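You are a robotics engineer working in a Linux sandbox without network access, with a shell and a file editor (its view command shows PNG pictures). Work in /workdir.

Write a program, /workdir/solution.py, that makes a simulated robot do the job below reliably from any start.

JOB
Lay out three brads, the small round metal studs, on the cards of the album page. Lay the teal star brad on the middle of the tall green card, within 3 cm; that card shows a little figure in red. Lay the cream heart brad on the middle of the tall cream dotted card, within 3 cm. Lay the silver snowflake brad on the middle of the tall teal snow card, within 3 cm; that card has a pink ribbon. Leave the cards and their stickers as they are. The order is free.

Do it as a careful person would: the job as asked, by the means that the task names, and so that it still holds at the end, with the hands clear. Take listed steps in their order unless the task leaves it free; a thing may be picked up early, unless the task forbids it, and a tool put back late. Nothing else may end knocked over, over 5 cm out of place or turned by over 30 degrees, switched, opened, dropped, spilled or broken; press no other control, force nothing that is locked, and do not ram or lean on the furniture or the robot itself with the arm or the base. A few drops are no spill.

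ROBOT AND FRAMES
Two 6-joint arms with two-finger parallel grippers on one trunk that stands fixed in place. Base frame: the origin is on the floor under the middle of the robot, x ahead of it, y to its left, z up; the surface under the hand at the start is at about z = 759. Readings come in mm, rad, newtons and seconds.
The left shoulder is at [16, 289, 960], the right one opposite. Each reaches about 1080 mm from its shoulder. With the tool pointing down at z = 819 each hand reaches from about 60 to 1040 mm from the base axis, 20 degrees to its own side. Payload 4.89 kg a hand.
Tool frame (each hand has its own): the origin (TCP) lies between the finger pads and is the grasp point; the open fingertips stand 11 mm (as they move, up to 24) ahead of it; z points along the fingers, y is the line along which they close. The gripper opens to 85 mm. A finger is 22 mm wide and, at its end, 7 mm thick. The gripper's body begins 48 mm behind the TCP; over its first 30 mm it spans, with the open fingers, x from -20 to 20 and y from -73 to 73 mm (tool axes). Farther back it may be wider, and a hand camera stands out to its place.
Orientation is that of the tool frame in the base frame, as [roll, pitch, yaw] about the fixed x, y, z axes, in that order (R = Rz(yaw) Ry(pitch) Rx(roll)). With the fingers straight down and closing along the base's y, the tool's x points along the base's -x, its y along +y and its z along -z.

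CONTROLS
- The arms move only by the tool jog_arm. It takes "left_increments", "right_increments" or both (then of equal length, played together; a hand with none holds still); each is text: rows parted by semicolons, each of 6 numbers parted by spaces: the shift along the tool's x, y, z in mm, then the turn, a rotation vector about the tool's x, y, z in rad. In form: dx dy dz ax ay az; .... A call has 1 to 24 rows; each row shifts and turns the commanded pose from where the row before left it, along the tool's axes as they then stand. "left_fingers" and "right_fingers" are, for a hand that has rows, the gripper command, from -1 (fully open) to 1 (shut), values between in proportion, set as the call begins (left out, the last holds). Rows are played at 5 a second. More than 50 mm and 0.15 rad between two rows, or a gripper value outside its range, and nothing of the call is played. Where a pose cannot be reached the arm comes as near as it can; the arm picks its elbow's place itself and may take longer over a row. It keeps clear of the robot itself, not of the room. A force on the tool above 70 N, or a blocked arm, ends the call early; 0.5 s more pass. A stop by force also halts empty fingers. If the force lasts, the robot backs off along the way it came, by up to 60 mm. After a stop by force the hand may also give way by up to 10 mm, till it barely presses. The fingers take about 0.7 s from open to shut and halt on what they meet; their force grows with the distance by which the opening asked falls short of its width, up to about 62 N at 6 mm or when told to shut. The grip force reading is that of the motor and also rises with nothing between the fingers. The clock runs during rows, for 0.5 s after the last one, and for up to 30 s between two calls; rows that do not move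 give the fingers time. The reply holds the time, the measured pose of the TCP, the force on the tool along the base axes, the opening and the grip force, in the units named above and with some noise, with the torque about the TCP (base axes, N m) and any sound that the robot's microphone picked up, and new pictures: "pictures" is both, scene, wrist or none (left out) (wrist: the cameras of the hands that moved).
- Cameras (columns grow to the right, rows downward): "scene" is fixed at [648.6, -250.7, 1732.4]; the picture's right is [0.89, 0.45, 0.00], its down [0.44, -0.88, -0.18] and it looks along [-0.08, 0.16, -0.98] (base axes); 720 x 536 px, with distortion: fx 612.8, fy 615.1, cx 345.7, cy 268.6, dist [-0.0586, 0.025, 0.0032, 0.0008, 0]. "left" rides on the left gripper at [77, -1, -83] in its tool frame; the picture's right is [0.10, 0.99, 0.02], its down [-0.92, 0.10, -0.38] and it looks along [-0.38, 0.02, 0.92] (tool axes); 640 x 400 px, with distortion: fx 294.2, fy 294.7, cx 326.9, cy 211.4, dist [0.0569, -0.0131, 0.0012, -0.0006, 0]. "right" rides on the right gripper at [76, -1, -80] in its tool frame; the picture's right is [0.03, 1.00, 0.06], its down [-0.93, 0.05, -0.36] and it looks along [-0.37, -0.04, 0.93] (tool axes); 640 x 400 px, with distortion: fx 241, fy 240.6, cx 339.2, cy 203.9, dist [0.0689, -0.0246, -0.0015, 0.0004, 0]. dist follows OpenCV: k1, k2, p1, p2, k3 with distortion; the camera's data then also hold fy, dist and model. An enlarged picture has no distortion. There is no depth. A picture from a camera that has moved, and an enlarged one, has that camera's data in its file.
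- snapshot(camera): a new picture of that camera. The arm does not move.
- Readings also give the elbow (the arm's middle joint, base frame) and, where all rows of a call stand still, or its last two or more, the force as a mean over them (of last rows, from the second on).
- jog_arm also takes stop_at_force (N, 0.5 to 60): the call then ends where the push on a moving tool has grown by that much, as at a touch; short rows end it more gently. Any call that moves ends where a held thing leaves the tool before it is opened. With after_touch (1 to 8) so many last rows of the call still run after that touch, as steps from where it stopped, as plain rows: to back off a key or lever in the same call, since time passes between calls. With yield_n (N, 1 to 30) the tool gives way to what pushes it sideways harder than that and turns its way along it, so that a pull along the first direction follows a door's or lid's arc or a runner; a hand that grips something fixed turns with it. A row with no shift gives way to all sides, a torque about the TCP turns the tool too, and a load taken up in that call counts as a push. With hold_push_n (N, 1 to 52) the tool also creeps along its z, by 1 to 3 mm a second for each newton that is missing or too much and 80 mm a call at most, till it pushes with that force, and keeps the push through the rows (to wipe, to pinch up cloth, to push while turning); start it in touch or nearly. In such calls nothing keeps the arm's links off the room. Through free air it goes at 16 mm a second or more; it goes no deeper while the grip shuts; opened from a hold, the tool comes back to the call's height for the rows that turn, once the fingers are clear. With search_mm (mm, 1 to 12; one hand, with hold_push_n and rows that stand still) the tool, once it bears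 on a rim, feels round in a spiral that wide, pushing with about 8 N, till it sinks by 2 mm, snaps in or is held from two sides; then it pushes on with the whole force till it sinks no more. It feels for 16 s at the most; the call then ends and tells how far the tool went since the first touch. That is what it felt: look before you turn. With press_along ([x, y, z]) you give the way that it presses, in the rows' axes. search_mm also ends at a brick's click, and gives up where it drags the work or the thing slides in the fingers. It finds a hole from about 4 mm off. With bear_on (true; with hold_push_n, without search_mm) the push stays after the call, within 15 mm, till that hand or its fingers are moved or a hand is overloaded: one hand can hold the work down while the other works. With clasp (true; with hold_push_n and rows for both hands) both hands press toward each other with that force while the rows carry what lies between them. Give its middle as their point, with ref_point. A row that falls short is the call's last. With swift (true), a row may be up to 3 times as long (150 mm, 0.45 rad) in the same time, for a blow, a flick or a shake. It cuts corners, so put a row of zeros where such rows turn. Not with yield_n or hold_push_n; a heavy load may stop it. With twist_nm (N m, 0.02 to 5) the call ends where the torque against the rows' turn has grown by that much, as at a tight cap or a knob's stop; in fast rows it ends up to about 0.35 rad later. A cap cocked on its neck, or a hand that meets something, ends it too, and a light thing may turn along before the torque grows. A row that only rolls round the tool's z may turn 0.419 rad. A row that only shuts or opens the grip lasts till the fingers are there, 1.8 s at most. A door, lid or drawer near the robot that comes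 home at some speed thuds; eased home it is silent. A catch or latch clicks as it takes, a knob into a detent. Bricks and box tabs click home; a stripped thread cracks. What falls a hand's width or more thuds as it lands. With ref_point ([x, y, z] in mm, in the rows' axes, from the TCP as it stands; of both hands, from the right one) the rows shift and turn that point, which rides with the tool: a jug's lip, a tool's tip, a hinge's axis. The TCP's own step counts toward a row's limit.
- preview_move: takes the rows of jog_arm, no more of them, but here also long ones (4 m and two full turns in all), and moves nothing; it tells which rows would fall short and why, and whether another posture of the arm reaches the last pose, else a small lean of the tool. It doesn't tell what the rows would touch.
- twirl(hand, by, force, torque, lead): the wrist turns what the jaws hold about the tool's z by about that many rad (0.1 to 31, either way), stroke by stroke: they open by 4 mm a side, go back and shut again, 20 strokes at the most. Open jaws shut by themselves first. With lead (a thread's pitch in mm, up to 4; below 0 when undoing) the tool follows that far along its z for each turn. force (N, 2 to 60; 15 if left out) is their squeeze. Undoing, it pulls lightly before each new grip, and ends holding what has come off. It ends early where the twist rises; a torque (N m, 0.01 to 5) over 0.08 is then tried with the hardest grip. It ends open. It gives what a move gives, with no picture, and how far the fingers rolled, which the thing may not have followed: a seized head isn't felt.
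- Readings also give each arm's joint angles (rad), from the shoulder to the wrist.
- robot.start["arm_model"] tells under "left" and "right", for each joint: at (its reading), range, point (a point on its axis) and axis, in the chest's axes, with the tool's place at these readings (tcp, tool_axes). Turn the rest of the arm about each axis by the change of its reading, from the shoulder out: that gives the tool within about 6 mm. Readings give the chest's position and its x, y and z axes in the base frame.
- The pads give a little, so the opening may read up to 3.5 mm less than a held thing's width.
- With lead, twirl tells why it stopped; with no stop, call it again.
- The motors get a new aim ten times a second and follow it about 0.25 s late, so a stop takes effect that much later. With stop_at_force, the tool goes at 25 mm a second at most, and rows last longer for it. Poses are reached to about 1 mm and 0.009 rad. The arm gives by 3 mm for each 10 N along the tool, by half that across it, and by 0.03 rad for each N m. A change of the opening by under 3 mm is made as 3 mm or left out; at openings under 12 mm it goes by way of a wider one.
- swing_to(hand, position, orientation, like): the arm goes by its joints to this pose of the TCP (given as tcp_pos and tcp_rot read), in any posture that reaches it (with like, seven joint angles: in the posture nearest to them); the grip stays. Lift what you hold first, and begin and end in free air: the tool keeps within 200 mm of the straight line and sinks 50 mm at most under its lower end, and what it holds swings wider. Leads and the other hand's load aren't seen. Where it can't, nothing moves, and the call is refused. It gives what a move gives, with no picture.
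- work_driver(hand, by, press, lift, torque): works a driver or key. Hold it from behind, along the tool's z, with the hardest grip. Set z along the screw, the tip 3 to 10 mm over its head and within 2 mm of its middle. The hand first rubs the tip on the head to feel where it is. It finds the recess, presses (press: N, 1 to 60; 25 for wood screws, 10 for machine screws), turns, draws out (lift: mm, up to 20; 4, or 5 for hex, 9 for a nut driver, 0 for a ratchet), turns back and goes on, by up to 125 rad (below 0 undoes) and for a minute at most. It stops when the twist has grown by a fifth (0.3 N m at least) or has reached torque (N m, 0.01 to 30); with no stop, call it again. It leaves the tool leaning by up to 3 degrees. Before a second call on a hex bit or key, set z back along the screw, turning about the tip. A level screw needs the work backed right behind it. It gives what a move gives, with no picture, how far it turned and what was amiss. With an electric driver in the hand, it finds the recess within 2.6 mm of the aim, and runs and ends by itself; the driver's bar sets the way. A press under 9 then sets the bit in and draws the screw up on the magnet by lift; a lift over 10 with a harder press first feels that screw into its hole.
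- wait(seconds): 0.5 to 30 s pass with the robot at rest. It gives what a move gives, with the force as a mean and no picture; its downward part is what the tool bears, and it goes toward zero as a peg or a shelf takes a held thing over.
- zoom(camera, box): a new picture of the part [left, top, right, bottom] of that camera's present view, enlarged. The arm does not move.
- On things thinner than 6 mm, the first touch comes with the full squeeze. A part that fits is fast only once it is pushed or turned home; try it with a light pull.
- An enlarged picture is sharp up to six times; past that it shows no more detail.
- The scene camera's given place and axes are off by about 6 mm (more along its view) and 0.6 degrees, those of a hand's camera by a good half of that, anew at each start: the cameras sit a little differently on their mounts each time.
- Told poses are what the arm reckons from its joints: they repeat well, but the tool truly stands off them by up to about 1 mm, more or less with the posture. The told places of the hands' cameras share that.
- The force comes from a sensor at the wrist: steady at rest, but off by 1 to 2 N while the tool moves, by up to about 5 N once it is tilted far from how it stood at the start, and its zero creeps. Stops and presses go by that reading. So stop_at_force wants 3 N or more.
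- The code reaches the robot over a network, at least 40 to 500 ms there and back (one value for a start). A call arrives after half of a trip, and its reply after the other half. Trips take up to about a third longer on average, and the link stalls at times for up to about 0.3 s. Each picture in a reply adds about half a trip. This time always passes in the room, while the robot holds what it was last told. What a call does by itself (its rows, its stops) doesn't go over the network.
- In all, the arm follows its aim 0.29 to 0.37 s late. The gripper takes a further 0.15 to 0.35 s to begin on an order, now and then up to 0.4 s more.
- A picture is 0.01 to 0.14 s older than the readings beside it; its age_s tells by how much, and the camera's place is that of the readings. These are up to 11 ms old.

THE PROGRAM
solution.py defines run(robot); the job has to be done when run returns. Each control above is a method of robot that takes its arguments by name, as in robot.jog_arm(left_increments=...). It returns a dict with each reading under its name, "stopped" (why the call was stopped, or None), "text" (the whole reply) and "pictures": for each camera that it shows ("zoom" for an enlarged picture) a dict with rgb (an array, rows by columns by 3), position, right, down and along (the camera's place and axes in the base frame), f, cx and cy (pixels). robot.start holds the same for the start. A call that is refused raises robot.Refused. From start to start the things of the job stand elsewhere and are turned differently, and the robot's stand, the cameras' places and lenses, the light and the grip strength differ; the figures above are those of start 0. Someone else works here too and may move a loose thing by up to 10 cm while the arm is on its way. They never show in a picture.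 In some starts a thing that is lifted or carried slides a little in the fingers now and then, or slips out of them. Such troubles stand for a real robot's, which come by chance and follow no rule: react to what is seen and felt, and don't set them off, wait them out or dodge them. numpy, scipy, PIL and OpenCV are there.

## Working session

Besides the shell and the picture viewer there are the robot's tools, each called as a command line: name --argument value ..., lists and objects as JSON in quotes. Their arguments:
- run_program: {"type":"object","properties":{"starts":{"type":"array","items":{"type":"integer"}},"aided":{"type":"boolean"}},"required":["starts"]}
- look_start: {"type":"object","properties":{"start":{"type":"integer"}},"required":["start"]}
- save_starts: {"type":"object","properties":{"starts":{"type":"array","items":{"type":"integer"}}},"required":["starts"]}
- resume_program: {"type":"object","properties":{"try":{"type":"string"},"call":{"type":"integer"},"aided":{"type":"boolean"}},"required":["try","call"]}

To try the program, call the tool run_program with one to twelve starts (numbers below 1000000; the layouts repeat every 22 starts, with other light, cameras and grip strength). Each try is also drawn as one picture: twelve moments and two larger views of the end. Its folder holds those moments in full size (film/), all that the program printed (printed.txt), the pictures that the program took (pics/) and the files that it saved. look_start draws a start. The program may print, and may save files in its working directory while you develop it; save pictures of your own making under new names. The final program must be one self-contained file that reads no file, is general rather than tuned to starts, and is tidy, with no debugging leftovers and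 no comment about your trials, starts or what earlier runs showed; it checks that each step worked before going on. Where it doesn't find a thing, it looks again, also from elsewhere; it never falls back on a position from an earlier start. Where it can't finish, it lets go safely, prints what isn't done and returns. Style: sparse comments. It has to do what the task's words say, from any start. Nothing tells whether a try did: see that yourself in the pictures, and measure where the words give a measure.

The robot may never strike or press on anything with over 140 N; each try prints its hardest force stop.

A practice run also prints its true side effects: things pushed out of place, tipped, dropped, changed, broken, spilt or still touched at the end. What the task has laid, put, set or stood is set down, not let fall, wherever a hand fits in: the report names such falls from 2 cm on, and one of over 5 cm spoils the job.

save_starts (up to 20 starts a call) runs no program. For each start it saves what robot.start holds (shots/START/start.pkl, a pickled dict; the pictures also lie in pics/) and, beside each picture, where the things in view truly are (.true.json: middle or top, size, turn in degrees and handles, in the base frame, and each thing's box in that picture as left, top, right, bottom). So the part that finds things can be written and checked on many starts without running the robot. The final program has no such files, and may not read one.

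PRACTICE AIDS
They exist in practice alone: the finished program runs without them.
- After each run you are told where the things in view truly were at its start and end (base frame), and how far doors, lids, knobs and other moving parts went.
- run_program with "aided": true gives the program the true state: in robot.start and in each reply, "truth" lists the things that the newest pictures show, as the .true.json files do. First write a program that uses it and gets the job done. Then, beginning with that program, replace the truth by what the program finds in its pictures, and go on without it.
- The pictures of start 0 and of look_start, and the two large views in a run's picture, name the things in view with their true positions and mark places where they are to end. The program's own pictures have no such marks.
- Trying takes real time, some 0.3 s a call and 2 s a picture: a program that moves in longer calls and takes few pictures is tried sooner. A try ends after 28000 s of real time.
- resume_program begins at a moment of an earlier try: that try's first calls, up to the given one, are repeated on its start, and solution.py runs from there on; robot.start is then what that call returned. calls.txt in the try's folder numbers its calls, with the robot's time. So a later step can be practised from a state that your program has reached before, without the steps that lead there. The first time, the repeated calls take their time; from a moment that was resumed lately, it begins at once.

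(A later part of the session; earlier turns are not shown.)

```bash
cd /workdir && cat dev/core.py
```

```text
"""Lays the star, heart and snowflake brads on the middles of their cards."""
from collections import namedtuple

import cv2
import numpy as np
from scipy.spatial import cKDTree
from scipy.spatial.transform import Rotation

DOWN = np.diag([-1.0, 1.0, -1.0])
ROUGH_LEVEL = 759.0
TIP = 23.5                # fingertips ahead of the TCP when nearly shut
HIGH, CARRY, LOW = 165.0, 30.0, 18.0    # fingertips over the surface
PICK_OPENING = 32.0
BRAD_TOP = 4.5
MARGIN = 35.0             # room wished for between the hand and tall things
ON_MIDDLE = 20.0
ATTEMPTS = 3

# The hand as balls in the tool frame: x, y, z, radius.
HAND = np.array([(0, 0, 0, 24), (0, 0, -120, 42), (0, 0, -170, 42), (82, 0, -100, 22), (-44, 0, -104, 30)]
                + [(0, side * y, z, r) for side in (-1, 1)
                   for y, z, r in ((18, 10, 14), (32, -34, 22), (42, -56, 22), (50, -74, 22))], float)

Found = namedtuple("Found", "score xy turn")
Thing = namedtuple("Thing", "name sketch turns weights height least_score")


class Trouble(Exception):
    """A step did not work."""


def heading(angle):
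    return np.stack([np.cos(angle), np.sin(angle)], -1)


def spin(angle):
    return Rotation.from_euler("z", angle).as_matrix()


def yaw_of(axes):
    turn = axes @ DOWN
    return np.arctan2(turn[1, 0] - turn[0, 1], turn[0, 0] + turn[1, 1])


def apart(a, b):
    return np.linalg.norm(np.subtract(a, b), axis=-1)


# ---------------------------------------------------------------- what the things look like

class Sketch:
    """A drawing in mm about a thing's middle, u to the right and v up."""

    def __init__(self, radius, step):
        self.step = step
        self.fine = step / 5
        size = 5 * (2 * int(np.ceil(radius / step)) + 1)
        self.rgba = np.zeros((size, size, 4), np.uint8)
        self.middle = (size - 1) / 2

    def polygon(self, colour, points):
        pixels = self.middle + np.asarray(points, float) * [1, -1] / self.fine
        cv2.fillPoly(self.rgba, [np.round(pixels * 16).astype(np.int32)], (*colour, 255), shift=4)

    def box(self, colour, u0, v0, u1, v1):
        self.polygon(colour, [(u0, v0), (u1, v0), (u1, v1), (u0, v1)])

    def oval(self, colour, u, v, across, up=None):
        self.polygon(colour, heading(np.linspace(0, 2 * np.pi, 48)) * [across, up or across] + [u, v])

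    def turned(self, turn):
        """The drawing's features and mask at the size of a top view."""
        warp = cv2.getRotationMatrix2D((self.middle, self.middle), np.degrees(turn), 1)
        image = cv2.warpAffine(self.rgba.astype(np.float32), warp, self.rgba.shape[:2])
        image = cv2.resize(image, None, fx=0.2, fy=0.2, interpolation=cv2.INTER_AREA)
        mask = (image[..., 3] > 250).astype(np.float32)
        image = cv2.GaussianBlur(image, (0, 0), 0.6)
        return features(255 * image[..., :3] / np.maximum(image[..., 3:], 1)), mask


def green_card():
    card = Sketch(90, 2.0)
    card.box((140, 175, 160), -49, -73, 49, 73)
    card.box((185, 185, 190), -49, -73, 49, -45.5)
    card.box((175, 75, 105), 15.5, -65.5, 44, -39)
    card.box((200, 200, 200), 27.5, -65.5, 29.5, -39)
    card.box((200, 200, 200), 15.5, -53.5, 44, -51.5)
    card.box((65, 130, 132), 17.5, -38.5, 35, -29)
    card.box((195, 205, 198), 19, -29, 31, -23)
    card.box((45, 105, 135), 15, -23, 27.5, -14.5)
    card.box((200, 180, 185), 19, -14, 28.5, -7.5)
    card.oval((170, 165, 160), 24.5, 1, 4, 8)
    card.oval((188, 194, 184), -33, 53.5, 16, 18)
    card.oval((155, 188, 180), -14, 62, 12, 9)
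    return card


def cream_card():
    card = Sketch(92, 2.0)
    card.box((192, 197, 190), -50, -74, 50, 74)
    for u, v in [(-9, 73), (-10, 65), (11, 65), (46, 70), (31, 58), (-47, 52), (-37, 38), (45, 29),
                 (-45, 23), (-48, 15), (47, -1), (-48, -15), (48, -19), (-39, -30), (41, -30),
                 (-46, -41), (37, -43), (48, -47), (-39, -50), (-22, -53), (-47, -60), (-34, -59),
                 (-37, -64), (-21, -69), (4, -66), (1, -72), (22, -62), (29, -69), (32, -72), (48, -64)]:
        card.oval((180, 177, 140), u, v, 2.7)
    card.box((188, 191, 172), -3, 11, 28, 18)
    card.box((188, 191, 172), 5, -13, 41, -4)
    card.box((105, 145, 135), -39, 66, -16, 74)
    card.box((200, 212, 205), -39, 54, -16, 65.5)
    return card


def teal_card():
    card = Sketch(90, 2.0)
    card.box((108, 172, 181), -49, -73, 49, 73)
    card.box((200, 115, 160), -46, 49, 48, 61.5)
    card.oval((200, 215, 215), 1, 57, 24, 15)
    card.box((205, 232, 221), 17, -68, 49, -40)
    card.oval((150, 195, 200), -33, -56, 16, 17)
    card.oval((190, 145, 175), -40, -62, 9)
    return card


def star_brad():
    brad = Sketch(9, 0.4)
    brad.oval((175, 190, 192), 0, 0, 8.6)
    brad.oval((75, 138, 145), 0, 0, 7.5)
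    reach = np.tile([4.7, 1.9], 5)[:, None]
    brad.polygon((195, 222, 218), reach * heading(np.arange(10) * np.pi / 5))
    return brad


def heart_brad():
    brad = Sketch(9, 0.4)
    brad.oval((150, 145, 90), 0, 0, 7.9)
    brad.oval((190, 192, 172), 0, 0, 6.7)
    t = np.linspace(0, 2 * np.pi, 60)
    up = 13 * np.cos(t) - 5 * np.cos(2 * t) - 2 * np.cos(3 * t) - np.cos(4 * t)
    brad.polygon((185, 68, 90), 0.21 * np.c_[16 * np.sin(t) ** 3, up + 1])
    return brad


def snowflake_brad():
    brad = Sketch(9, 0.4)
    brad.oval((175, 184, 187), 0, 0, 7.4)
    half = np.array([(0, 0.35), (2.8, 0.35), (4.2, 1.4), (4.7, 0.7), (5.5, 0.8), (5.9, 0.2)])
    for k in range(6):
        brad.polygon((208, 226, 223), np.r_[half, half[::-1] * [1, -1]] @ spin(k * np.pi / 3)[:2, :2])
    return brad


def pairs():
    def brad(name, sketch, symmetry, count):
        turns = tuple(np.arange(count) * 2 * np.pi / symmetry / count)
        return Thing(name, sketch, turns, (1, 1, 1), BRAD_TOP, 0.43)

    def card(name, sketch, least_score):
        return Thing(name, sketch, tuple(np.radians(np.arange(-30, 31, 3))), (0.25, 0.6, 1), 0, least_score)

    return [(brad("teal star brad", star_brad(), 5, 6), card("green card", green_card(), 0.7)),
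            (brad("cream heart brad", heart_brad(), 1, 12), card("cream dotted card", cream_card(), 0.5)),
            (brad("silver snowflake brad", snowflake_brad(), 6, 8), card("teal snow card", teal_card(), 0.7))]


# ---------------------------------------------------------------- pictures

def project(picture, points):
    offset = np.asarray(points, float) - picture["position"]
    depth = np.maximum(offset @ picture["along"], 1.0)
    x = np.clip(offset @ picture["right"] / depth, -1.7, 1.7)
    y = np.clip(offset @ picture["down"] / depth, -1.2, 1.2)
    if picture.get("dist") is not None:
        k1, k2, p1, p2, k3 = picture["dist"]
        r = x * x + y * y
        gain = 1 + r * (k1 + r * (k2 + r * k3))
        x, y = (x * gain + 2 * p1 * x * y + p2 * (r + 2 * x * x),
                y * gain + 2 * p2 * x * y + p1 * (r + 2 * y * y))
    return np.stack([picture["f"] * x + picture["cx"],
                     picture.get("fy", picture["f"]) * y + picture["cy"]], -1)


def features(rgb):
    """Log brightness and two log colour contrasts: light and colour cast only shift them."""
    r, g, b = np.moveaxis(np.log(np.maximum(rgb, 0).astype(np.float32) + 12), -1, 0)
    return np.dstack([(r + g + b) / 3, r - g, (r + g) / 2 - b])


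class TopView:
    """A picture laid onto the level z about a point, with base x up and base y to the left."""

    def __init__(self, picture, xy, z, half, step):
        self.step, self.z, self.eye = step, z, np.asarray(picture["position"])
        count = np.round(np.broadcast_to(half, 2) / step).astype(int)
        self.corner = np.asarray(xy) + count * step
        self.xy = self.place(np.moveaxis(np.indices(2 * count + 1), 0, -1))
        pixels = project(picture, np.dstack([self.xy, np.full(self.xy.shape[:2], z)])).astype(np.float32)
        rgb = np.asarray(picture["rgb"], np.float32)
        shrink = step * picture["f"] / np.linalg.norm(np.r_[xy, z] - picture["position"])
        if shrink > 1:
            rgb = cv2.GaussianBlur(rgb, (0, 0), 0.45 * shrink)
        self.rgb = cv2.remap(rgb, pixels, None, cv2.INTER_LINEAR, borderMode=cv2.BORDER_REPLICATE)
        self.seen = np.all((pixels >= 0) & (pixels <= [rgb.shape[1] - 1, rgb.shape[0] - 1]), -1)
        self.features = features(self.rgb)

    def place(self, cell):
        return self.corner - np.asarray(cell) * self.step

    def sample(self, image, xy):
        cells = ((self.corner - xy) / self.step).astype(np.float32)
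        return cv2.remap(image, cells[..., 1], cells[..., 0], cv2.INTER_LINEAR, borderMode=cv2.BORDER_REPLICATE)

    def blank(self, points):
        """Smears the surroundings over what these points in the room hide."""
        scale = (self.eye[2] - self.z) / (self.eye[2] - points[:, 2:])
        clear = np.ones(self.seen.shape, np.float32)
        for row, column in (self.corner - self.eye[:2] - scale * (points[:, :2] - self.eye[:2])) / self.step:
            cv2.circle(clear, (int(column), int(row)), int(14 / self.step), 0, -1)
        blurred = cv2.GaussianBlur(np.dstack([self.features * clear[..., None], clear]), (0, 0), 20 / self.step)
        self.features[clear == 0] = (blurred[..., :3] / np.maximum(blurred[..., 3:], 1e-9))[clear == 0]

    def match(self, thing):
        """Where and how turned the thing's sketch correlates best with the view."""
        weights = np.float32(thing.weights)
        image = (self.features - self.features.mean((0, 1))) * weights
        best = Found(-1.0, None, 0.0)
        for turn in thing.turns:
            model, mask = thing.sketch.turned(turn)
            mask /= mask.sum()
            model = (model - np.tensordot(mask, model, 2)) * weights
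            spread = cv2.filter2D((image ** 2).sum(2), -1, mask) - (cv2.filter2D(image, -1, mask) ** 2).sum(2)
            own = (mask * (model ** 2).sum(2)).sum()
            score = sum(cv2.filter2D(image[..., c], -1, mask * model[..., c]) for c in range(3))
            score /= np.sqrt(own * (np.maximum(spread, 0) + 0.03 * own))
            score[cv2.filter2D(self.seen.astype(np.float32), -1, mask) < 0.9] = -1
            cell = np.unravel_index(score.argmax(), score.shape)
            if score[cell] > best.score:
                best = Found(float(score[cell]), self.place(cell), turn)
        return best


def spot(thing, picture, xy, level, half, in_the_way=None):
    view = TopView(picture, xy, level + thing.height, half, thing.sketch.step)
    if in_the_way is not None:
        view.blank(in_the_way)
    found = view.match(thing)
    return found.xy if found.score >= thing.least_score else None


def prong_direction(view, xy):
    """The line along which the two prongs stick out from under a brad's head."""
    angles = np.radians(np.arange(0, 360, 3))
    ring = view.sample(view.features, xy + np.arange(9.0, 12.1, 0.5)[:, None, None] * heading(angles))
    one, other = ring - np.roll(ring, 5, 1), ring - np.roll(ring, -5, 1)
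    stands_out = np.sqrt(np.maximum((one * other).sum(2), 0)).mean(0)
    return angles[stands_out.reshape(2, -1).sum(0).argmax()]


def clutter(view, xy, yaw):
    """How much of the ground under the fingertips differs from the ground round the brad."""
    ground = np.median(view.features[(apart(view.xy, xy) > 14) & (apart(view.xy, xy) < 24)], 0)
    odd = np.float32(apart(view.features * [0.5, 1, 1], ground * [0.5, 1, 1]) > 0.15)
    across = np.arange(13.0, PICK_OPENING / 2 + 12)
    under = np.stack(np.meshgrid(np.arange(-14.0, 15), np.r_[across, -across]), -1)
    return view.sample(odd, xy + under @ spin(yaw)[:2, :2].T).mean()


def relief(pictures, level):
    """The surface's level and the tall things on it, from three pictures taken along y."""
    step, reach = 1.5, 32
    eye = pictures[1]["position"]
    views = [TopView(p, eye[:2] + [150, 0], level, (240, 520), step) for p in pictures]
    images = [v.features - cv2.GaussianBlur(v.features, (0, 0), 12) for v in views]
    coded = [np.uint8(np.clip(128 + 160 * image, 0, 255)) for image in images]
    matcher = cv2.StereoSGBM_create(-6, reach, 5, P1=600, P2=2400, disp12MaxDiff=1, uniquenessRatio=10,
                                    speckleWindowSize=40, speckleRange=1, mode=cv2.STEREO_SGBM_MODE_HH)
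    heights, good, unlike = [], views[1].seen.copy(), 0
    for k, way in ((0, 1), (2, -1)):
        shift = matcher.compute(coded[1][:, ::way].copy(), coded[k][:, ::way].copy())[:, ::way] / 16
        good &= (shift >= -6) & views[k].seen
        base = abs(pictures[k]["position"][1] - eye[1])
        heights.append((eye[2] - level) * shift * step / (base + shift * step))
    good &= cv2.erode(np.uint8(views[0].seen & views[2].seen), np.ones((9, 9))) > 0
    good &= np.abs(heights[0] - heights[1]) < 15
    edges = np.linalg.norm(cv2.Sobel(cv2.GaussianBlur(images[1], (0, 0), 1), -1, 1, 0) / 8, axis=2)
    good &= edges > 0.02
    if good.sum() < 1000:
        raise Trouble("the hand's camera shows too little of the table")
    height = np.mean(heights, 0)[good]
    flat = np.median(height[np.abs(height - np.median(height)) < 12])
    xy = eye[:2] + (views[1].xy[good] - eye[:2]) * (1 - height / (eye[2] - level))[:, None]
    tall = np.c_[xy, height - flat][height - flat > 22]
    tall = tall[cKDTree(tall).query_ball_point(tall, 9, return_length=True) >= 10]
    return level + flat, tall


class Obstacles:
    """Tall things, each point of them standing on the surface as a column."""

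    def __init__(self, tall, level):
        columns = [np.c_[tall[:, :2], level + tall[:, 2] * share] for share in np.linspace(0.1, 1, 10)]
        self.tree = cKDTree(np.unique(np.round(np.vstack(columns) / 4), axis=0) * 4)

    def room(self, poses):
        balls = np.array([position + HAND[:, :3] @ axes.T for position, axes in poses])
        gaps = self.tree.query(balls, distance_upper_bound=MARGIN + HAND[:, 3].max())[0] - HAND[:, 3]
        return min(gaps.min(), MARGIN)


# ---------------------------------------------------------------- the arms

class Arm:
    SIDE_OFFSET, WRIST_LINK, WRIST_TO_TIP, STRETCH = 133.0, 100.0, 242.0 + TIP, 798.0
    STILL = [0.0] * 6

    def __init__(self, robot, name):
        self.robot, self.name = robot, name
        self.side = 1 if name == "left" else -1
        self.state = robot.start
        self.base = np.add(robot.start["arm_model"][name]["point"][0], robot.start["chest position"])
        self.start_pose = self.pose()

    def read(self, key):
        return self.state[f"{self.name}_{key}"]

    def pose(self):
        return np.array(self.read("tcp_pos")), Rotation.from_euler("xyz", self.read("tcp_rot")).as_matrix()

    def tip(self):
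        position, axes = self.pose()
        return position + TIP * axes[:, 2]

    def yaw(self):
        return yaw_of(self.pose()[1])

    def camera(self):
        data = dict(self.robot.start["pictures"][self.name])
        position, axes = self.pose()
        turn = axes @ self.start_pose[1].T
        data["position"] = position + turn @ (data["position"] - self.start_pose[0])
< truncated lines 341-352 >
...f.SIDE_OFFSET, out)

    def aim(self, xy, z, yaw):
        """The tool pose that has the fingertips at a point."""
        lean, direction = self.lean(xy, z)
        axes = Rotation.from_rotvec(lean * np.r_[heading(direction - np.pi / 2), 0]).as_matrix() @ spin(yaw) @ DOWN
        return np.r_[xy, z] - TIP * axes[:, 2], axes

    def jog(self, rows, opening=None, **options):
        options[f"{self.name}_increments"] = "; ".join(" ".join(f"{v:.4f}" for v in row) for row in rows)
        if opening is not None:
            options[f"{self.name}_fingers"] = float(1 - opening / 42.5)
        self.state = self.robot.jog_arm(**options)
        return self.state["stopped"]

    def move(self, *poses, stride=40.0, opening=None):
        """Goes straight from pose to pose. The yaw never wraps round, as the wrist cannot."""
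        rows = []
        position, axes = self.pose()
        for goal, goal_axes in poses:
            ends = [np.r_[Rotation.from_matrix(a @ DOWN @ spin(-yaw_of(a))).as_rotvec()[:2], yaw_of(a)]
                    for a in (axes, goal_axes)]
            count = int(max(apart(goal, position) / stride, apart(*ends) / 0.13)) + 1
            for *lean, yaw in np.linspace(*ends, count + 1)[1:]:
                after = Rotation.from_rotvec([*lean, 0]).as_matrix() @ spin(yaw) @ DOWN
                turn = Rotation.from_matrix(axes.T @ after).as_rotvec()
                rows.append(np.r_[axes.T @ (goal - position) / count, turn])
                axes = after
            position = goal
        rows.append(self.STILL)
        for first in range(0, len(rows), 24):
            stopped = self.jog(rows[first:first + 24], opening)
            if stopped:
                raise Trouble(stopped)
        if apart(self.pose()[0], position) > 6:
            raise Trouble(f"the {self.name} arm fell short")

    def touch(self, depth):
        """Sinks until the hand bears lightly on something; a second push confirms it."""
        floor = self.tip()[2] - depth
        while self.tip()[2] > floor + 1:
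            before = self.tip()[2]
            row = np.r_[-2.0 * self.pose()[1][2], 0, 0, 0]
            if not self.jog([row] * int(np.clip((before - floor) / 2, 3, 24)), stop_at_force=4):
                break
            if before - self.tip()[2] < 1.2:
                return
        raise Trouble("the hand felt no surface")

    def ease_up(self, distance):
        self.jog([np.r_[distance * self.pose()[1][2], 0, 0, 0]])

    def fingers(self, opening):
        self.jog([self.STILL] * 4, opening)

    def rise(self, z):
        if self.tip()[2] < z - 5:
            self.move(*[self.aim(self.tip()[:2], h, self.yaw()) for h in np.linspace(self.tip()[2], z, 6)[1:]])

    def park(self, z):
        self.rise(z)
        place = (320.0, 320.0 * self.side)
        if apart(self.tip()[:2], place) > 10:
            self.move(self.aim(place, z + 80, 0.0))


# ---------------------------------------------------------------- the job

class Job:
    def __init__(self, robot):
        self.robot = robot
        self.arms = [Arm(robot, "left"), Arm(robot, "right")]
        self.pairs = pairs()
        self.level = ROUGH_LEVEL
        self.page = None
        self.places = {}
        self.obstacles = None

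    def zoom(self, arm, xy, half):
        """An enlarged picture round a point of the surface, by an arm's camera or else the scene's."""
        camera = arm.camera() if arm else self.robot.start["pictures"]["scene"]
        size = np.array(camera["rgb"].shape[1::-1])
        pixels = project(camera, np.c_[xy + half * heading(np.arange(16) * np.pi / 8), np.full(16, self.level)])
        low = np.clip(pixels.min(0), 0, size - 40)
        high = np.clip(pixels.max(0), low + 40, size)
        reply = self.robot.zoom(camera=arm.name if arm else "scene", box=[int(v) for v in (*low, *high)])
        return reply["pictures"]["zoom"]

    def look(self, arm, thing, xy, half):
        return spot(thing, self.zoom(arm, xy, half), xy, self.level, 1.3 * half)

    def make_way(self, working=None):
        for arm in self.arms:
            arm.rise(self.level + HIGH)
        for arm in self.arms:
            if arm is not working:
                arm.park(self.level + HIGH)

    def nearest_arm(self, xy):
        return min(self.arms, key=lambda arm: apart(arm.base[:2], xy))

    def overlook(self, arm, xy):
        """The pose from which the hand's camera sees the table round a point."""
        way = xy - [220, 0] - arm.base[:2]
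        place = arm.base[:2] + way * min(1, 760 / np.linalg.norm(way))
        return np.r_[place, self.level + 360], Rotation.from_euler("y", -0.2).as_matrix() @ DOWN

    def find_page(self):
        ahead = np.array([750.0, 0.0])
        for arm in (None, *self.arms):
            self.make_way(arm)
            if arm:
                arm.move(self.overlook(arm, ahead), opening=85)
            name = arm.name if arm else "scene"
            picture = self.robot.snapshot(camera=name)["pictures"][name]
            cards = [spot(card, picture, ahead, self.level, (350, 500)) for _, card in self.pairs]
            cards = [xy for xy in cards if xy is not None]
            if len(cards) >= 2 and np.ptp(cards, axis=0).max() < 350:
                self.page = (np.min(cards, 0) + np.max(cards, 0)) / 2
                return
        raise Trouble("the album page is not to be seen")

    def survey(self, arm):
        position, axes = self.overlook(arm, self.page)
        pictures = []
        for side in (-35, 0, 35):
            arm.move((position + [0, side, 0], axes), opening=85)
            pictures.append(self.robot.snapshot(camera=arm.name)["pictures"][arm.name])
        self.level, tall = relief(pictures, self.level)
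        self.obstacles = Obstacles(tall, self.level)

    def search(self, thing):
        """Roughly where a thing is: as last seen, else by the scene camera, else by the hands' cameras."""
        if thing in self.places:
            return self.places[thing]
        is_brad = thing.height > 0
        half, first = (110, self.page - [210, 0]) if is_brad else (180, self.page)
        tiles = [self.page + [x, y] for x in (-360, -210, -60, 90) for y in (-225, -75, 75, 225)]
        tiles = [first] + sorted(tiles, key=lambda xy: apart(xy, first))
        for by_hand in (False, True):
            for tile in tiles:
                arm = self.nearest_arm(tile) if by_hand else None
                self.make_way(arm)
                if arm:
                    arm.move(arm.aim(tile, self.level + HIGH + 40, 0.0), opening=85)
                picture = self.zoom(arm, tile, half)
                for other in (pair[0 if is_brad else 1] for pair in self.pairs):
                    if other not in self.places:
                        xy = spot(other, picture, tile, self.level, 1.4 * half)
                        if xy is not None:
                            self.places[other] = xy
                if thing in self.places:
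                    return self.places[thing]
        raise Trouble(f"the {thing.name} is not to be seen")

    def confirm(self, arm, thing, *halves):
        """Finds a thing again round where it was last seen, or forgets that place."""
        last = self.places.pop(thing)
        brads = [np.r_[self.places[brad], self.level] for brad, _ in self.pairs if brad in self.places]
        in_the_way = None if thing.height else np.vstack([self.obstacles.tree.data, *brads])
        for half in halves:
            picture = self.zoom(arm, last, half)
            xy = spot(thing, picture, last, self.level, 1.2 * half, in_the_way)
            if xy is not None:
                self.places[thing] = xy
                return xy, picture
        raise Trouble(f"the {thing.name} is not where it was")

    def measure(self, arm, brad):
        """Looks at a brad from two opposite sides, so that the error of the camera's mount cancels."""
        for _ in range(3):
            over, looks = self.places[brad], []
            for yaw in np.copysign(np.pi / 2, arm.yaw()) * np.array([1, -1]):
                arm.move(arm.aim(over, self.level + HIGH, yaw), opening=PICK_OPENING)
                xy, picture = self.confirm(arm, brad, 45, 125)
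                if apart(xy, over) > 30:
                    break
                looks.append((xy, TopView(picture, xy, self.level, 40, 0.3)))
            else:
                (one, first), (other, view) = looks
                if apart(one, other) < 26:
                    middle = (one + other) / 2
                    view.features = (first.features + view.features) / 2
                    view.corner, view.xy = view.corner + middle - other, view.xy + middle - other
                    return middle, spin(-yaw)[:2, :2] @ (other - middle), view
        raise Trouble(f"the {brad.name} does not lie still")

    def descent(self, arm, xy, yaw):
        return [arm.aim(xy, self.level + height, yaw) for height in (0, 20, 40, 70, 100, 130)]

    def grip_yaw(self, arm, xy, view):
        """Prongs along the pads, fingertips on bare ground and the hand clear of tall things."""
        prongs = prong_direction(view, xy)

        def cost(yaw):
            askew = np.arcsin(abs(np.sin(yaw - prongs)))
            cramped = 1 - self.obstacles.room(self.descent(arm, xy, yaw)) / MARGIN
            return 12 * cramped ** 2 + 10 * clutter(view, xy, yaw) + 2 * askew ** 2 + 0.1 * abs(yaw)

        yaw = min(np.linspace(-2.2, 2.2, 51), key=cost)
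        if self.obstacles.room(self.descent(arm, xy, yaw)) < 3:
            raise Trouble("the hand has no room to reach down")
        return yaw

    def holds(self, arm):
        return 12 < arm.read("opening") < 22 and arm.read("grasp_force") > 10

    def pick(self, arm, brad):
        xy, camera_error, view = self.measure(arm, brad)
        yaw = self.grip_yaw(arm, xy, view)
        arm.move(arm.aim(xy, self.level + HIGH, (yaw + arm.yaw()) / 2),
                 *[arm.aim(xy, self.level + height, yaw) for height in np.linspace(HIGH, LOW, 6)])
        seen, _ = self.confirm(arm, brad, 30, 120)
        if apart(seen - spin(yaw)[:2, :2] @ camera_error, xy) > 6:
            raise Trouble(f"the {brad.name} has moved")
        arm.touch(LOW + 15)
        arm.ease_up(1.6)
        arm.fingers(0)
        if not self.holds(arm):
            raise Trouble(f"the fingers missed the {brad.name}")
        ground = arm.tip()[2]
        arm.move(arm.aim(xy, ground + CARRY, yaw), stride=10)
        return ground

    def laying_yaw(self, arm, xy):
        """The hand clear of tall things and, where it must lean, with both fingertips equally low."""
        lean, direction = arm.lean(xy, self.level)

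        def cost(yaw):
            cramped = 1 - self.obstacles.room(self.descent(arm, xy, yaw)) / MARGIN
            return 12 * cramped ** 2 + 6 * lean * np.sin(yaw - direction) ** 2 + 0.1 * abs(yaw)

        yaw = min(np.linspace(-2.2, 2.2, 45), key=cost)
        if self.obstacles.room(self.descent(arm, xy, yaw)) < 3:
            raise Trouble("the hand has no room over the card")
        return yaw

    def route(self, arm, xy, z, yaw):
        """The shortest level way with one bend round the tall things, else one over them."""
        start, goal = np.r_[arm.tip()[:2], arm.yaw()], np.r_[xy, yaw]
        middle = (start + goal) / 2
        steps = np.arange(-240, 241, 40)
        bends = [middle + [x, y, turn] for x in steps for y in steps for turn in (0, -0.8, 0.8)]
        scale = np.array([1, 1, 80])
        for bend in sorted(bends, key=lambda b: apart(b * scale, start * scale) + apart(b * scale, goal * scale)):
            if abs(bend[2]) > 2.2 or arm.lean(bend[:2], z)[0] > 0.3:
                continue
            way = [point for a, b in ((start, bend), (bend, goal))
                   for point in np.linspace(a, b, int(apart(a * scale, b * scale) / 22) + 2)[1:]]
            poses = [arm.aim(point[:2], z, point[2]) for point in way]
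            if self.obstacles.room(poses) >= self.obstacles.room([arm.pose(), poses[-1]]) - 2:
                return poses
        top = self.level + HIGH
        return [arm.aim(point[:2], top, point[2]) for point in (start, middle, goal)] + [arm.aim(xy, z, yaw)]

    def set_down(self, arm):
        if arm.tip()[2] > self.level + LOW + 5:
            arm.move(arm.aim(arm.tip()[:2], self.level + LOW, arm.yaw()), stride=12)
        arm.touch(LOW + 20)
        arm.ease_up(0.8)
        arm.fingers(PICK_OPENING - 2)

    def let_go(self, arm):
        """Sets down what is held, opens and rises clear."""
        if arm.read("grasp_force") > 10 and arm.read("opening") > 2:
            self.set_down(arm)
        arm.rise(self.level + HIGH)

    def lies_well(self, arm, brad, card):
        middle, _ = self.confirm(arm, card, 110, 190)
        xy = self.look(arm, brad, middle, 45)
        if xy is None:
            return False
        self.places[brad] = xy
        return apart(xy, middle) < ON_MIDDLE

    def lay(self, brad, card):
        if self.page is None:
            self.find_page()
        arm = self.nearest_arm(self.search(card))
        start = self.search(brad)
        relay = arm.lean(start, self.level)[0] > 0.05 and self.nearest_arm(start) is not arm
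        if relay:
            arm = self.nearest_arm(start)
        self.make_way(arm)
        self.survey(arm)
        goal, _ = self.confirm(arm, card, 120, 220)
        if relay:
            goal = self.page - [200, 0]
        yaw = self.laying_yaw(arm, goal)
        ground = self.pick(arm, brad)
        try:
            if self.holds(arm):
                arm.move(*self.route(arm, goal, ground + CARRY, yaw), stride=25)
            if not self.holds(arm):
                raise Trouble(f"the {brad.name} slipped")
            self.set_down(arm)
        finally:
            self.places[brad] = arm.tip()[:2]
        arm.rise(self.level + HIGH + 30)
        return not relay and self.lies_well(arm, brad, card)

    def do(self):
        """Returns the pairs that are not done."""
        left = list(self.pairs)
        for _ in range(ATTEMPTS):
            for pair in list(left):
                try:
                    if self.lay(*pair):
                        left.remove(pair)
                except (Trouble, self.robot.Refused) as trouble:
                    print(f"{pair[0].name}: {trouble}")
                    self.clear_hands()
        self.clear_hands(park=True)
        return left

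    def clear_hands(self, park=False):
        for arm in self.arms:
            try:
                self.let_go(arm)
                if park:
                    arm.park(self.level + HIGH)
            except (Trouble, self.robot.Refused) as trouble:
                print(f"{arm.name} hand: {trouble}")


def run(robot):
    left = Job(robot).do()
    for brad, card in left:
        print(f"Not done: the {brad.name} was not seen lying on the middle of the {card.name}.")
    if not left:
        print("All three brads lie on their cards.")
```

```bash
cd /workdir && cat dev/tail.py dev/common.py dev/ed.py dev/mont.py; ls runs; ls runs/008_start5 runs/008_start5/pics | head -80
```

```text
# ---- dev logging
import pickle as _pk
_LOG=[];_TXT=[];_R={}
def _say(*a): _TXT.append(' '.join(str(x) for x in a))
class _Proxy:
    def __init__(s,r): s._r=r;s.start=r.start;s.Refused=r.Refused;s.n=0;_R['truth']={t['name']:t for t in r.start.get('truth',[])}
    def __getattr__(s,k):
        f=getattr(s._r,k)
        def g(**kw):
            r=f(**kw);s.n+=1
            for t in r.get('truth',[]):
                o=_R['truth'].get(t['name'])
                if o and not any(w in t['name'] for w in ('prong','sliver','holly','snowflake sticker')) and (apart(o['centre'],t['centre'])>2.5 or abs(o.get('tilt',0)-t.get('tilt',0))>3): _say('   TRUTH',t['name'],t['centre'],t.get('yaw'),t.get('tilt'))
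                _R['truth'][t['name']]=t
            for c,p in r['pictures'].items(): p['n']=s.n;p['cam']=kw.get('camera');p['file']='%03d_%s'%(s.n,c)
            if k=='jog_arm':
                h='left' if 'left_increments' in kw else 'right'
                snd=[l for l in r['text'].split('\n') if 'sound' in l or 'heard' in l]
                _say(s.n,r['t'],h,kw[h+'_increments'].count(';')+1,r[h+'_tcp_pos'],r[h+'_tcp_rot'],r[h+'_wrist_force'],r[h+'_opening'],r[h+'_grasp_force'],(r['stopped'] or '')[:70],*snd)
            return r
        return g
_spot=spot;_match=TopView.match
def _m(s,*a,**k):
    _R['f']=_match(s,*a,**k);return _R['f']
TopView.match=_m
def spot(thing,picture,xy,level,half,in_the_way=None):
    res=_spot(thing,picture,xy,level,half,in_the_way);f=_R['f']
    t=_R['truth'].get(thing.name.replace('green card','green mouse card'))
    _say('  spot',picture.get('n'),picture.get('cam'),thing.name,'%.2f'%f.score,None if f.xy is None else np.round(f.xy,1),'' if not t or f.xy is None else 'err %s'%np.round(f.xy-t['centre'][:2],1))
    _LOG.append(dict(kind='spot',name=thing.name,pic=_pack(picture),xy=xy,level=level,half=half,way=in_the_way,truth=dict(_R['truth']),found=tuple(f)))
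    return res
def _pack(p):
    if '_packed' not in p: p['_packed']={**p,'rgb':cv2.imencode('.png',p['rgb'])[1]}
    return p['_packed']
_relief=relief
def relief(pictures,level):
    _LOG.append(dict(kind='relief',pics=[_pack(p) for p in pictures],level=level,truth=dict(_R['truth'])))
    l,t=_relief(pictures,level);_say('  relief',round(l,1),len(t),t[:,2].max() if len(t) else 0);return l,t
_prong=prong_direction
def prong_direction(view,xy):
    a=_prong(view,xy)
    t=[t for k,t in _R['truth'].items() if k.endswith('brad') and apart(t['centre'][:2],xy)<15]
    _say('  prong',np.round(xy,1),round(np.degrees(a)),*(['ERR',np.round(xy-t[0]['centre'][:2],1),round((np.degrees(a)-t[0]['yaw']+90)%180-90)] if t else []));return a
_run=run
def run(robot):
    try: _run(_Proxy(robot))
    finally:
        open('log.txt','w').write('\n'.join(_TXT)+'\n');_pk.dump(_LOG,open('log.pkl','wb'))
import pickle,json,numpy as np,cv2,sys
sys.path.insert(0,'/workdir');sys.path.insert(0,'/workdir/dev')
from mont import mont
def load(n):
    s=pickle.load(open(f'/workdir/shots/{n}/start.pkl','rb'))
    T={}
    for c in ('scene','left','right'):
        for t in json.load(open(f'/workdir/shots/{n}/pics/000_{c}.true.json'))['things']: T[t['name']]=t
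    return s,T
def project(p,P):
    P=np.asarray(P,float)-p['position']
    z=P@np.asarray(p['along']);x=P@np.asarray(p['right'])/z;y=P@np.asarray(p['down'])/z
    d=p.get('dist')
    if d is not None:
        k1,k2,p1,p2,k3=d;r=x*x+y*y;g=1+r*(k1+r*(k2+r*k3))
        x,y=x*g+2*p1*x*y+p2*(r+2*x*x),y*g+p1*(r+2*y*y)+2*p2*x*y
    return np.stack([p['f']*x+p['cx'],p.get('fy',p['f'])*y+p['cy']],-1)
def top(p,z,x0,x1,y0,y1,res):
    X,Y=np.meshgrid(np.arange(x1,x0,-res),np.arange(y1,y0,-res),indexing='ij')
    uv=project(p,np.stack([X,Y,np.full_like(X,z,dtype=float)],-1)).astype(np.float32)
    return cv2.remap(p['rgb'],uv[...,0],uv[...,1],cv2.INTER_CUBIC)
def edit(path,*pairs):
    s=open(path).read()
    for a,b in pairs:
        assert s.count(a)==1,(s.count(a),a)
        s=s.replace(a,b)
    open(path,'w').write(s)
import cv2,numpy as np,sys
def mont(ims,cols,out):
    h=max(i.shape[0] for i in ims);w=max(i.shape[1] for i in ims)
    rows=(len(ims)+cols-1)//cols
    M=np.zeros((rows*h,cols*w,3),np.uint8)
    for k,i in enumerate(ims):
        if i.ndim==2:i=np.dstack([i]*3)
        M[k//cols*h:k//cols*h+i.shape[0],k%cols*w:k%cols*w+i.shape[1]]=i
    cv2.imwrite(out,M)
if __name__=='__main__':
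    mont([cv2.imread(f) for f in sys.argv[3:]],int(sys.argv[2]),sys.argv[1])
003_start0
004_start0
005_start4
006_start2
006_start4
006_start5
007_start4
008_start10
008_start17
008_start19
008_start21
008_start4
008_start5
008_start6
008_start7
runs/008_start5:
calls.txt
film
film.png
log.pkl
log.txt
pics
printed.txt
solution.py

runs/008_start5/pics:
000_left.json
000_left.png
000_right.json
000_right.png
000_scene.json
000_scene.png
003_scene.json
003_scene.png
004_zoom.json
004_zoom.png
005_zoom.json
005_zoom.png
009_left.json
009_left.png
011_left.json
011_left.png
013_left.json
013_left.png
014_zoom.json
014_zoom.png
017_zoom.json
017_zoom.png
021_zoom.json
021_zoom.png
023_zoom.json
023_zoom.png
041_zoom.json
041_zoom.png
042_zoom.json
042_zoom.png
044_zoom.json
044_zoom.png
045_zoom.json
045_zoom.png
049_left.json
049_left.png
051_left.json
051_left.png
053_left.json
053_left.png
054_zoom.json
054_zoom.png
057_zoom.json
057_zoom.png
061_zoom.json
061_zoom.png
064_zoom.json
064_zoom.png
080_zoom.json
080_zoom.png
081_zoom.json
081_zoom.png
085_right.json
085_right.png
087_right.json
087_right.png
089_right.json
089_right.png
090_zoom.json
090_zoom.png
093_zoom.json
093_zoom.png
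097_zoom.json
097_zoom.png
099_zoom.json
099_zoom.png
100_zoom.json
100_zoom.png
104_zoom.json
```

```bash
cd /workdir && sed -n 336,356p dev/core.py; for s in 5 6 19 21 10; do echo == $s; grep -E "snowflake brad|prong" runs/008_start$s/log.txt | head -24; done
```

```text
        data = dict(self.robot.start["pictures"][self.name])
        position, axes = self.pose()
        turn = axes @ self.start_pose[1].T
        data["position"] = position + turn @ (data["position"] - self.start_pose[0])
        data.update({key: turn @ data[key] for key in ("right", "down", "along")})
        return data

    def lean(self, xy, z):
        """The least lean, and its direction, with which the fingertips reach a point."""
        way = np.subtract(xy, self.base[:2])
        out = np.sqrt(max(way @ way - self.SIDE_OFFSET ** 2, 1))
        leans = np.linspace(0, 0.9, 181)
        back = self.WRIST_TO_TIP * np.sin(leans) + self.WRIST_LINK * np.cos(leans)
        up = self.WRIST_TO_TIP * np.cos(leans) - self.WRIST_LINK * np.sin(leans)
        stretch = np.maximum(np.hypot(out - back, z - self.base[2] + up), self.STRETCH)
        return leans[stretch.argmin()], np.arctan2(way[1], way[0]) + self.side * np.arctan2(self.SIDE_OFFSET, out)

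    def aim(self, xy, z, yaw):
        """The tool pose that has the fingertips at a point."""
        lean, direction = self.lean(xy, z)
        axes = Rotation.from_rotvec(lean * np.r_[heading(direction - np.pi / 2), 0]).as_matrix() @ spin(yaw) @ DOWN
== 5
  spot 5 scene silver snowflake brad 0.59 [566.8 -31.6] err [ 3.8 -0.6]
  prong [588.  -80.2] 78 ERR [-1.  -1.2] 0
  prong [ 533.  -251.6] 39 ERR [-1.  -0.6] 0
  spot 74 right silver snowflake brad 0.64 [562.8 -30.4] err [-0.2  0.6]
  spot 77 right silver snowflake brad 0.59 [562.8 -31.6] err [-0.2 -0.6]
  prong [562.8 -31. ] 15 ERR [-0.2 -0. ] 0
  spot 79 right silver snowflake brad 0.39 [568.8   4.4] err [ 5.8 35.4]
  spot 80 right silver snowflake brad 0.39 [564.  -30.4] err [1.  0.6]
  spot 83 scene silver snowflake brad 0.59 [567.2 -30.8] err [4.2 0.2]
  spot 92 right silver snowflake brad 0.58 [562.4 -31.2] err [-0.6 -0.2]
  spot 95 right silver snowflake brad 0.65 [562.8 -30.4] err [-0.2  0.6]
  prong [562.6 -30.8] 15 ERR [-0.4  0.2] 0
  spot 97 right silver snowflake brad 0.40 [568.8   5.6] err [ 5.8 36.6]
  spot 98 right silver snowflake brad 0.38 [648.  -37.2] err [85.  -6.2]
  spot 101 scene silver snowflake brad 0.58 [567.2 -30.8] err [4.2 0.2]
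  spot 110 right silver snowflake brad 0.63 [562.4 -30.8] err [-0.6  0.2]
  spot 113 right silver snowflake brad 0.57 [562.8 -31.2] err [-0.2 -0.2]
  prong [562.6 -31. ] 15 ERR [-0.4 -0. ] 0
  spot 115 right silver snowflake brad 0.36 [567.6   4.8] err [ 4.6 35.8]
  spot 116 right silver snowflake brad 0.38 [610.   30.4] err [47.  61.4]
== 6
  spot 5 scene silver snowflake brad 0.66 [ 617.4 -177.4] err [  2.4 -15.4]
  prong [ 597.6 -209.4] 66 ERR [-1.4 -0.4] -1
  prong [ 616.4 -105.2] 129 ERR [-0.6 -1.2] 0
  spot 73 right silver snowflake brad 0.64 [ 620.6 -166.2] err [ 5.6 -4.2]
  spot 76 right silver snowflake brad 0.68 [ 610.2 -157.4] err [-4.8  4.6]
  prong [ 615.4 -161.8] 171 ERR [0.4 0.2] 0
  spot 78 right silver snowflake brad 0.35 [ 621.4 -158.6] err [6.4 3.4]
  spot 79 right silver snowflake brad 0.41 [733.  -72.2] err [118.   89.8]
  spot 82 scene silver snowflake brad 0.64 [ 617.4 -177. ] err [  2.4 -15. ]
  spot 91 right silver snowflake brad 0.67 [ 610.2 -157.8] err [-4.8  4.2]
  spot 94 right silver snowflake brad 0.63 [ 620.6 -165.4] err [ 5.6 -3.4]
  prong [ 615.4 -161.6] 171 ERR [0.4 0.4] 0
  spot 96 right silver snowflake brad 0.49 [ 620.2 -159. ] err [5.2 3. ]
   TRUTH silver snowflake brad [614.0, -162.0, 803.0] -8.0 0
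   TRUTH silver snowflake brad [657.0, -147.0, 773.0] -37.0 3
  spot 112 right silver snowflake brad 0.30 [681.  -55.3] err [24.  91.7]
  spot 113 right silver snowflake brad 0.63 [ 661.8 -150.1] err [ 4.8 -3.1]
  spot 115 right silver snowflake brad 0.65 [ 662.2 -150.5] err [ 5.2 -3.5]
  spot 118 right silver snowflake brad 0.66 [ 652.2 -143.7] err [-4.8  3.3]
  prong [ 657.2 -147.1] 141 ERR [ 0.2 -0.1] -2
  spot 120 right silver snowflake brad 0.40 [ 661.4 -145.7] err [4.4 1.3]
  spot 121 right silver snowflake brad 0.42 [ 661.4 -146.1] err [4.4 0.9]
== 19
  spot 5 scene silver snowflake brad 0.32 [668.8  -6.8] err [ 69.8 226.2]
  spot 6 scene silver snowflake brad 0.32 [ 562.4 -161. ] err [-36.6  72. ]
  prong [ 571.2 -156.4] 126 ERR [ 0.2 -0.4] -1
  prong [ 621.  -164.6] 111 ERR [-0.   0.4] 1
  spot 64 scene silver snowflake brad 0.32 [668.8  -6.8] err [ 69.8 226.2]
  spot 65 scene silver snowflake brad 0.31 [ 556. -135.] err [-43.  98.]
  spot 66 scene silver snowflake brad 0.36 [681.2  53. ] err [ 82.2 286. ]
  spot 67 scene silver snowflake brad 0.35 [ 606. -137.] err [ 7. 96.]
  spot 68 scene silver snowflake brad 0.28 [564.4  92.2] err [-34.6 325.2]
  spot 69 scene silver snowflake brad 0.58 [ 884.8 -109. ] err [285.8 124. ]
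  spot 78 right silver snowflake brad 0.59 [ 918.4 -134.6] err [319.4  98.4]
  spot 80 right silver snowflake brad 0.59 [ 918. -135.] err [319.  98.]
  spot 83 right silver snowflake brad 0.59 [ 935.2 -155. ] err [336.2  78. ]
  spot 85 right silver snowflake brad 0.59 [ 912. -137.] err [313.  96.]
  spot 88 right silver snowflake brad 0.59 [ 940.8 -153.4] err [341.8  79.6]
  spot 97 right silver snowflake brad 0.59 [ 940.4 -152.6] err [341.4  80.4]
  spot 100 right silver snowflake brad 0.59 [ 934.8 -155.8] err [335.8  77.2]
  prong [ 937.6 -154.2] 177
  spot 102 right silver snowflake brad 0.52 [ 913.2 -135.4] err [314.2  97.6]
  spot 112 right silver snowflake brad 0.59 [ 935.2 -155.8] err [336.2  77.2]
  spot 114 right silver snowflake brad 0.59 [ 935.2 -155.8] err [336.2  77.2]
  spot 117 right silver snowflake brad 0.59 [ 918.  -134.6] err [319.   98.4]
  spot 119 right silver snowflake brad 0.59 [ 940.4 -152.2] err [341.4  80.8]
  spot 122 right silver snowflake brad 0.59 [ 912.4 -137.4] err [313.4  95.6]
== 21
  spot 5 scene silver snowflake brad 0.32 [671.4  99.8] err [ 75.4 299.8]
  spot 6 scene silver snowflake brad 0.32 [ 571.  -106.8] err [-25.   93.2]
  spot 7 scene silver snowflake brad 0.33 [671.4 100. ] err [ 75.4 300. ]
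  spot 8 scene silver snowflake brad 0.30 [553.4  54.4] err [-42.6 254.4]
  spot 9 scene silver snowflake brad 0.29 [548.6  98.8] err [-47.4 298.8]
  spot 10 scene silver snowflake brad 0.53 [845.8 -44.8] err [249.8 155.2]
  prong [ 660.6 -186.2] 90 ERR [-0.4 -0.2] 1
  prong [560.2  46. ] 21 ERR [ 0.2 -1. ] -1
  spot 79 right silver snowflake brad 0.51 [854.2 -37.2] err [258.2 162.8]
  spot 82 right silver snowflake brad 0.52 [857.4 -36. ] err [261.4 164. ]
  prong [855.8 -36.6] 99
  spot 84 right silver snowflake brad 0.34 [879. -14.] err [283. 186.]
  spot 85 right silver snowflake brad 0.43 [908.6 -70.4] err [312.6 129.6]
  spot 95 right silver snowflake brad 0.53 [954.2 -68.8] err [358.2 131.2]
  spot 97 right silver snowflake brad 0.53 [955.  -69.2] err [359.  130.8]
  spot 100 right silver snowflake brad 0.52 [951.8 -70. ] err [355.8 130. ]
  prong [953.4 -69.6] 6
  spot 102 right silver snowflake brad 0.54 [925.8 -55.2] err [329.8 144.8]
  spot 112 right silver snowflake brad 0.52 [954.6 -68.4] err [358.6 131.6]
  spot 114 right silver snowflake brad 0.52 [955.  -68.8] err [359.  131.2]
  spot 117 right silver snowflake brad 0.53 [951.8 -70. ] err [355.8 130. ]
  prong [953.4 -69.4] 6
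  spot 119 right silver snowflake brad 0.53 [925.8 -55.6] err [329.8 144.4]
== 10
  spot 6 scene silver snowflake brad 0.34 [675.2  96.2] err [ 77.2 236.2]
  prong [648.8  -4.8] 72 ERR [-0.2 -0.8] 0
  prong [606.2  20.4] 150 ERR [ 0.2 -0.6] 0
  spot 45 scene silver snowflake brad 0.35 [568.4 -10.6] err [-29.6 129.4]
  spot 46 scene silver snowflake brad 0.64 [ 598.4 -150.8] err [  0.4 -10.8]
  spot 55 right silver snowflake brad 0.65 [ 596.  -140.4] err [-2.  -0.4]
  spot 58 right silver snowflake brad 0.63 [ 601.2 -142. ] err [ 3.2 -2. ]
  prong [ 598.6 -141.2] 156 ERR [ 0.6 -1.2] 0
  spot 60 right silver snowflake brad 0.51 [ 596.  -142.8] err [-2.  -2.8]
   TRUTH silver snowflake brad [599.0, -141.0, 786.0] -24.0 0
   TRUTH silver snowflake brad [905.0, -38.0, 833.0] 0.0 8
   TRUTH silver snowflake brad [905.0, -38.0, 756.0] 7.0 4
  prong [578.4 -16.6] 69 ERR [ 0.4 -0.6] 1
  prong [842.9 153.2] 126 ERR [0.9 0.2] -1
  spot 137 right silver snowflake brad 0.56 [930.7 -56.1] err [ 24.7 -17.1]
  spot 139 right silver snowflake brad 0.33 [910.3 -24.9] err [ 4.3 14.1]
  spot 140 right silver snowflake brad 0.57 [860.3 -40.1] err [-45.7  -1.1]
  spot 142 right silver snowflake brad 0.62 [907.9 -40.1] err [ 1.9 -1.1]
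  spot 151 right silver snowflake brad 0.32 [904.7 -20.1] err [-1.3 18.9]
  spot 152 right silver snowflake brad 0.48 [904.7 -20.1] err [-1.3 18.9]
  spot 155 right silver snowflake brad 0.57 [930.7 -55.7] err [ 24.7 -16.7]
  spot 157 right silver snowflake brad 0.55 [931.1 -56.1] err [ 25.1 -17.1]
  spot 160 right silver snowflake brad 0.35 [905.1 -20.5] err [-0.9 18.5]
  spot 161 right silver snowflake brad 0.58 [950.3 -66.1] err [ 44.3 -27.1]
```

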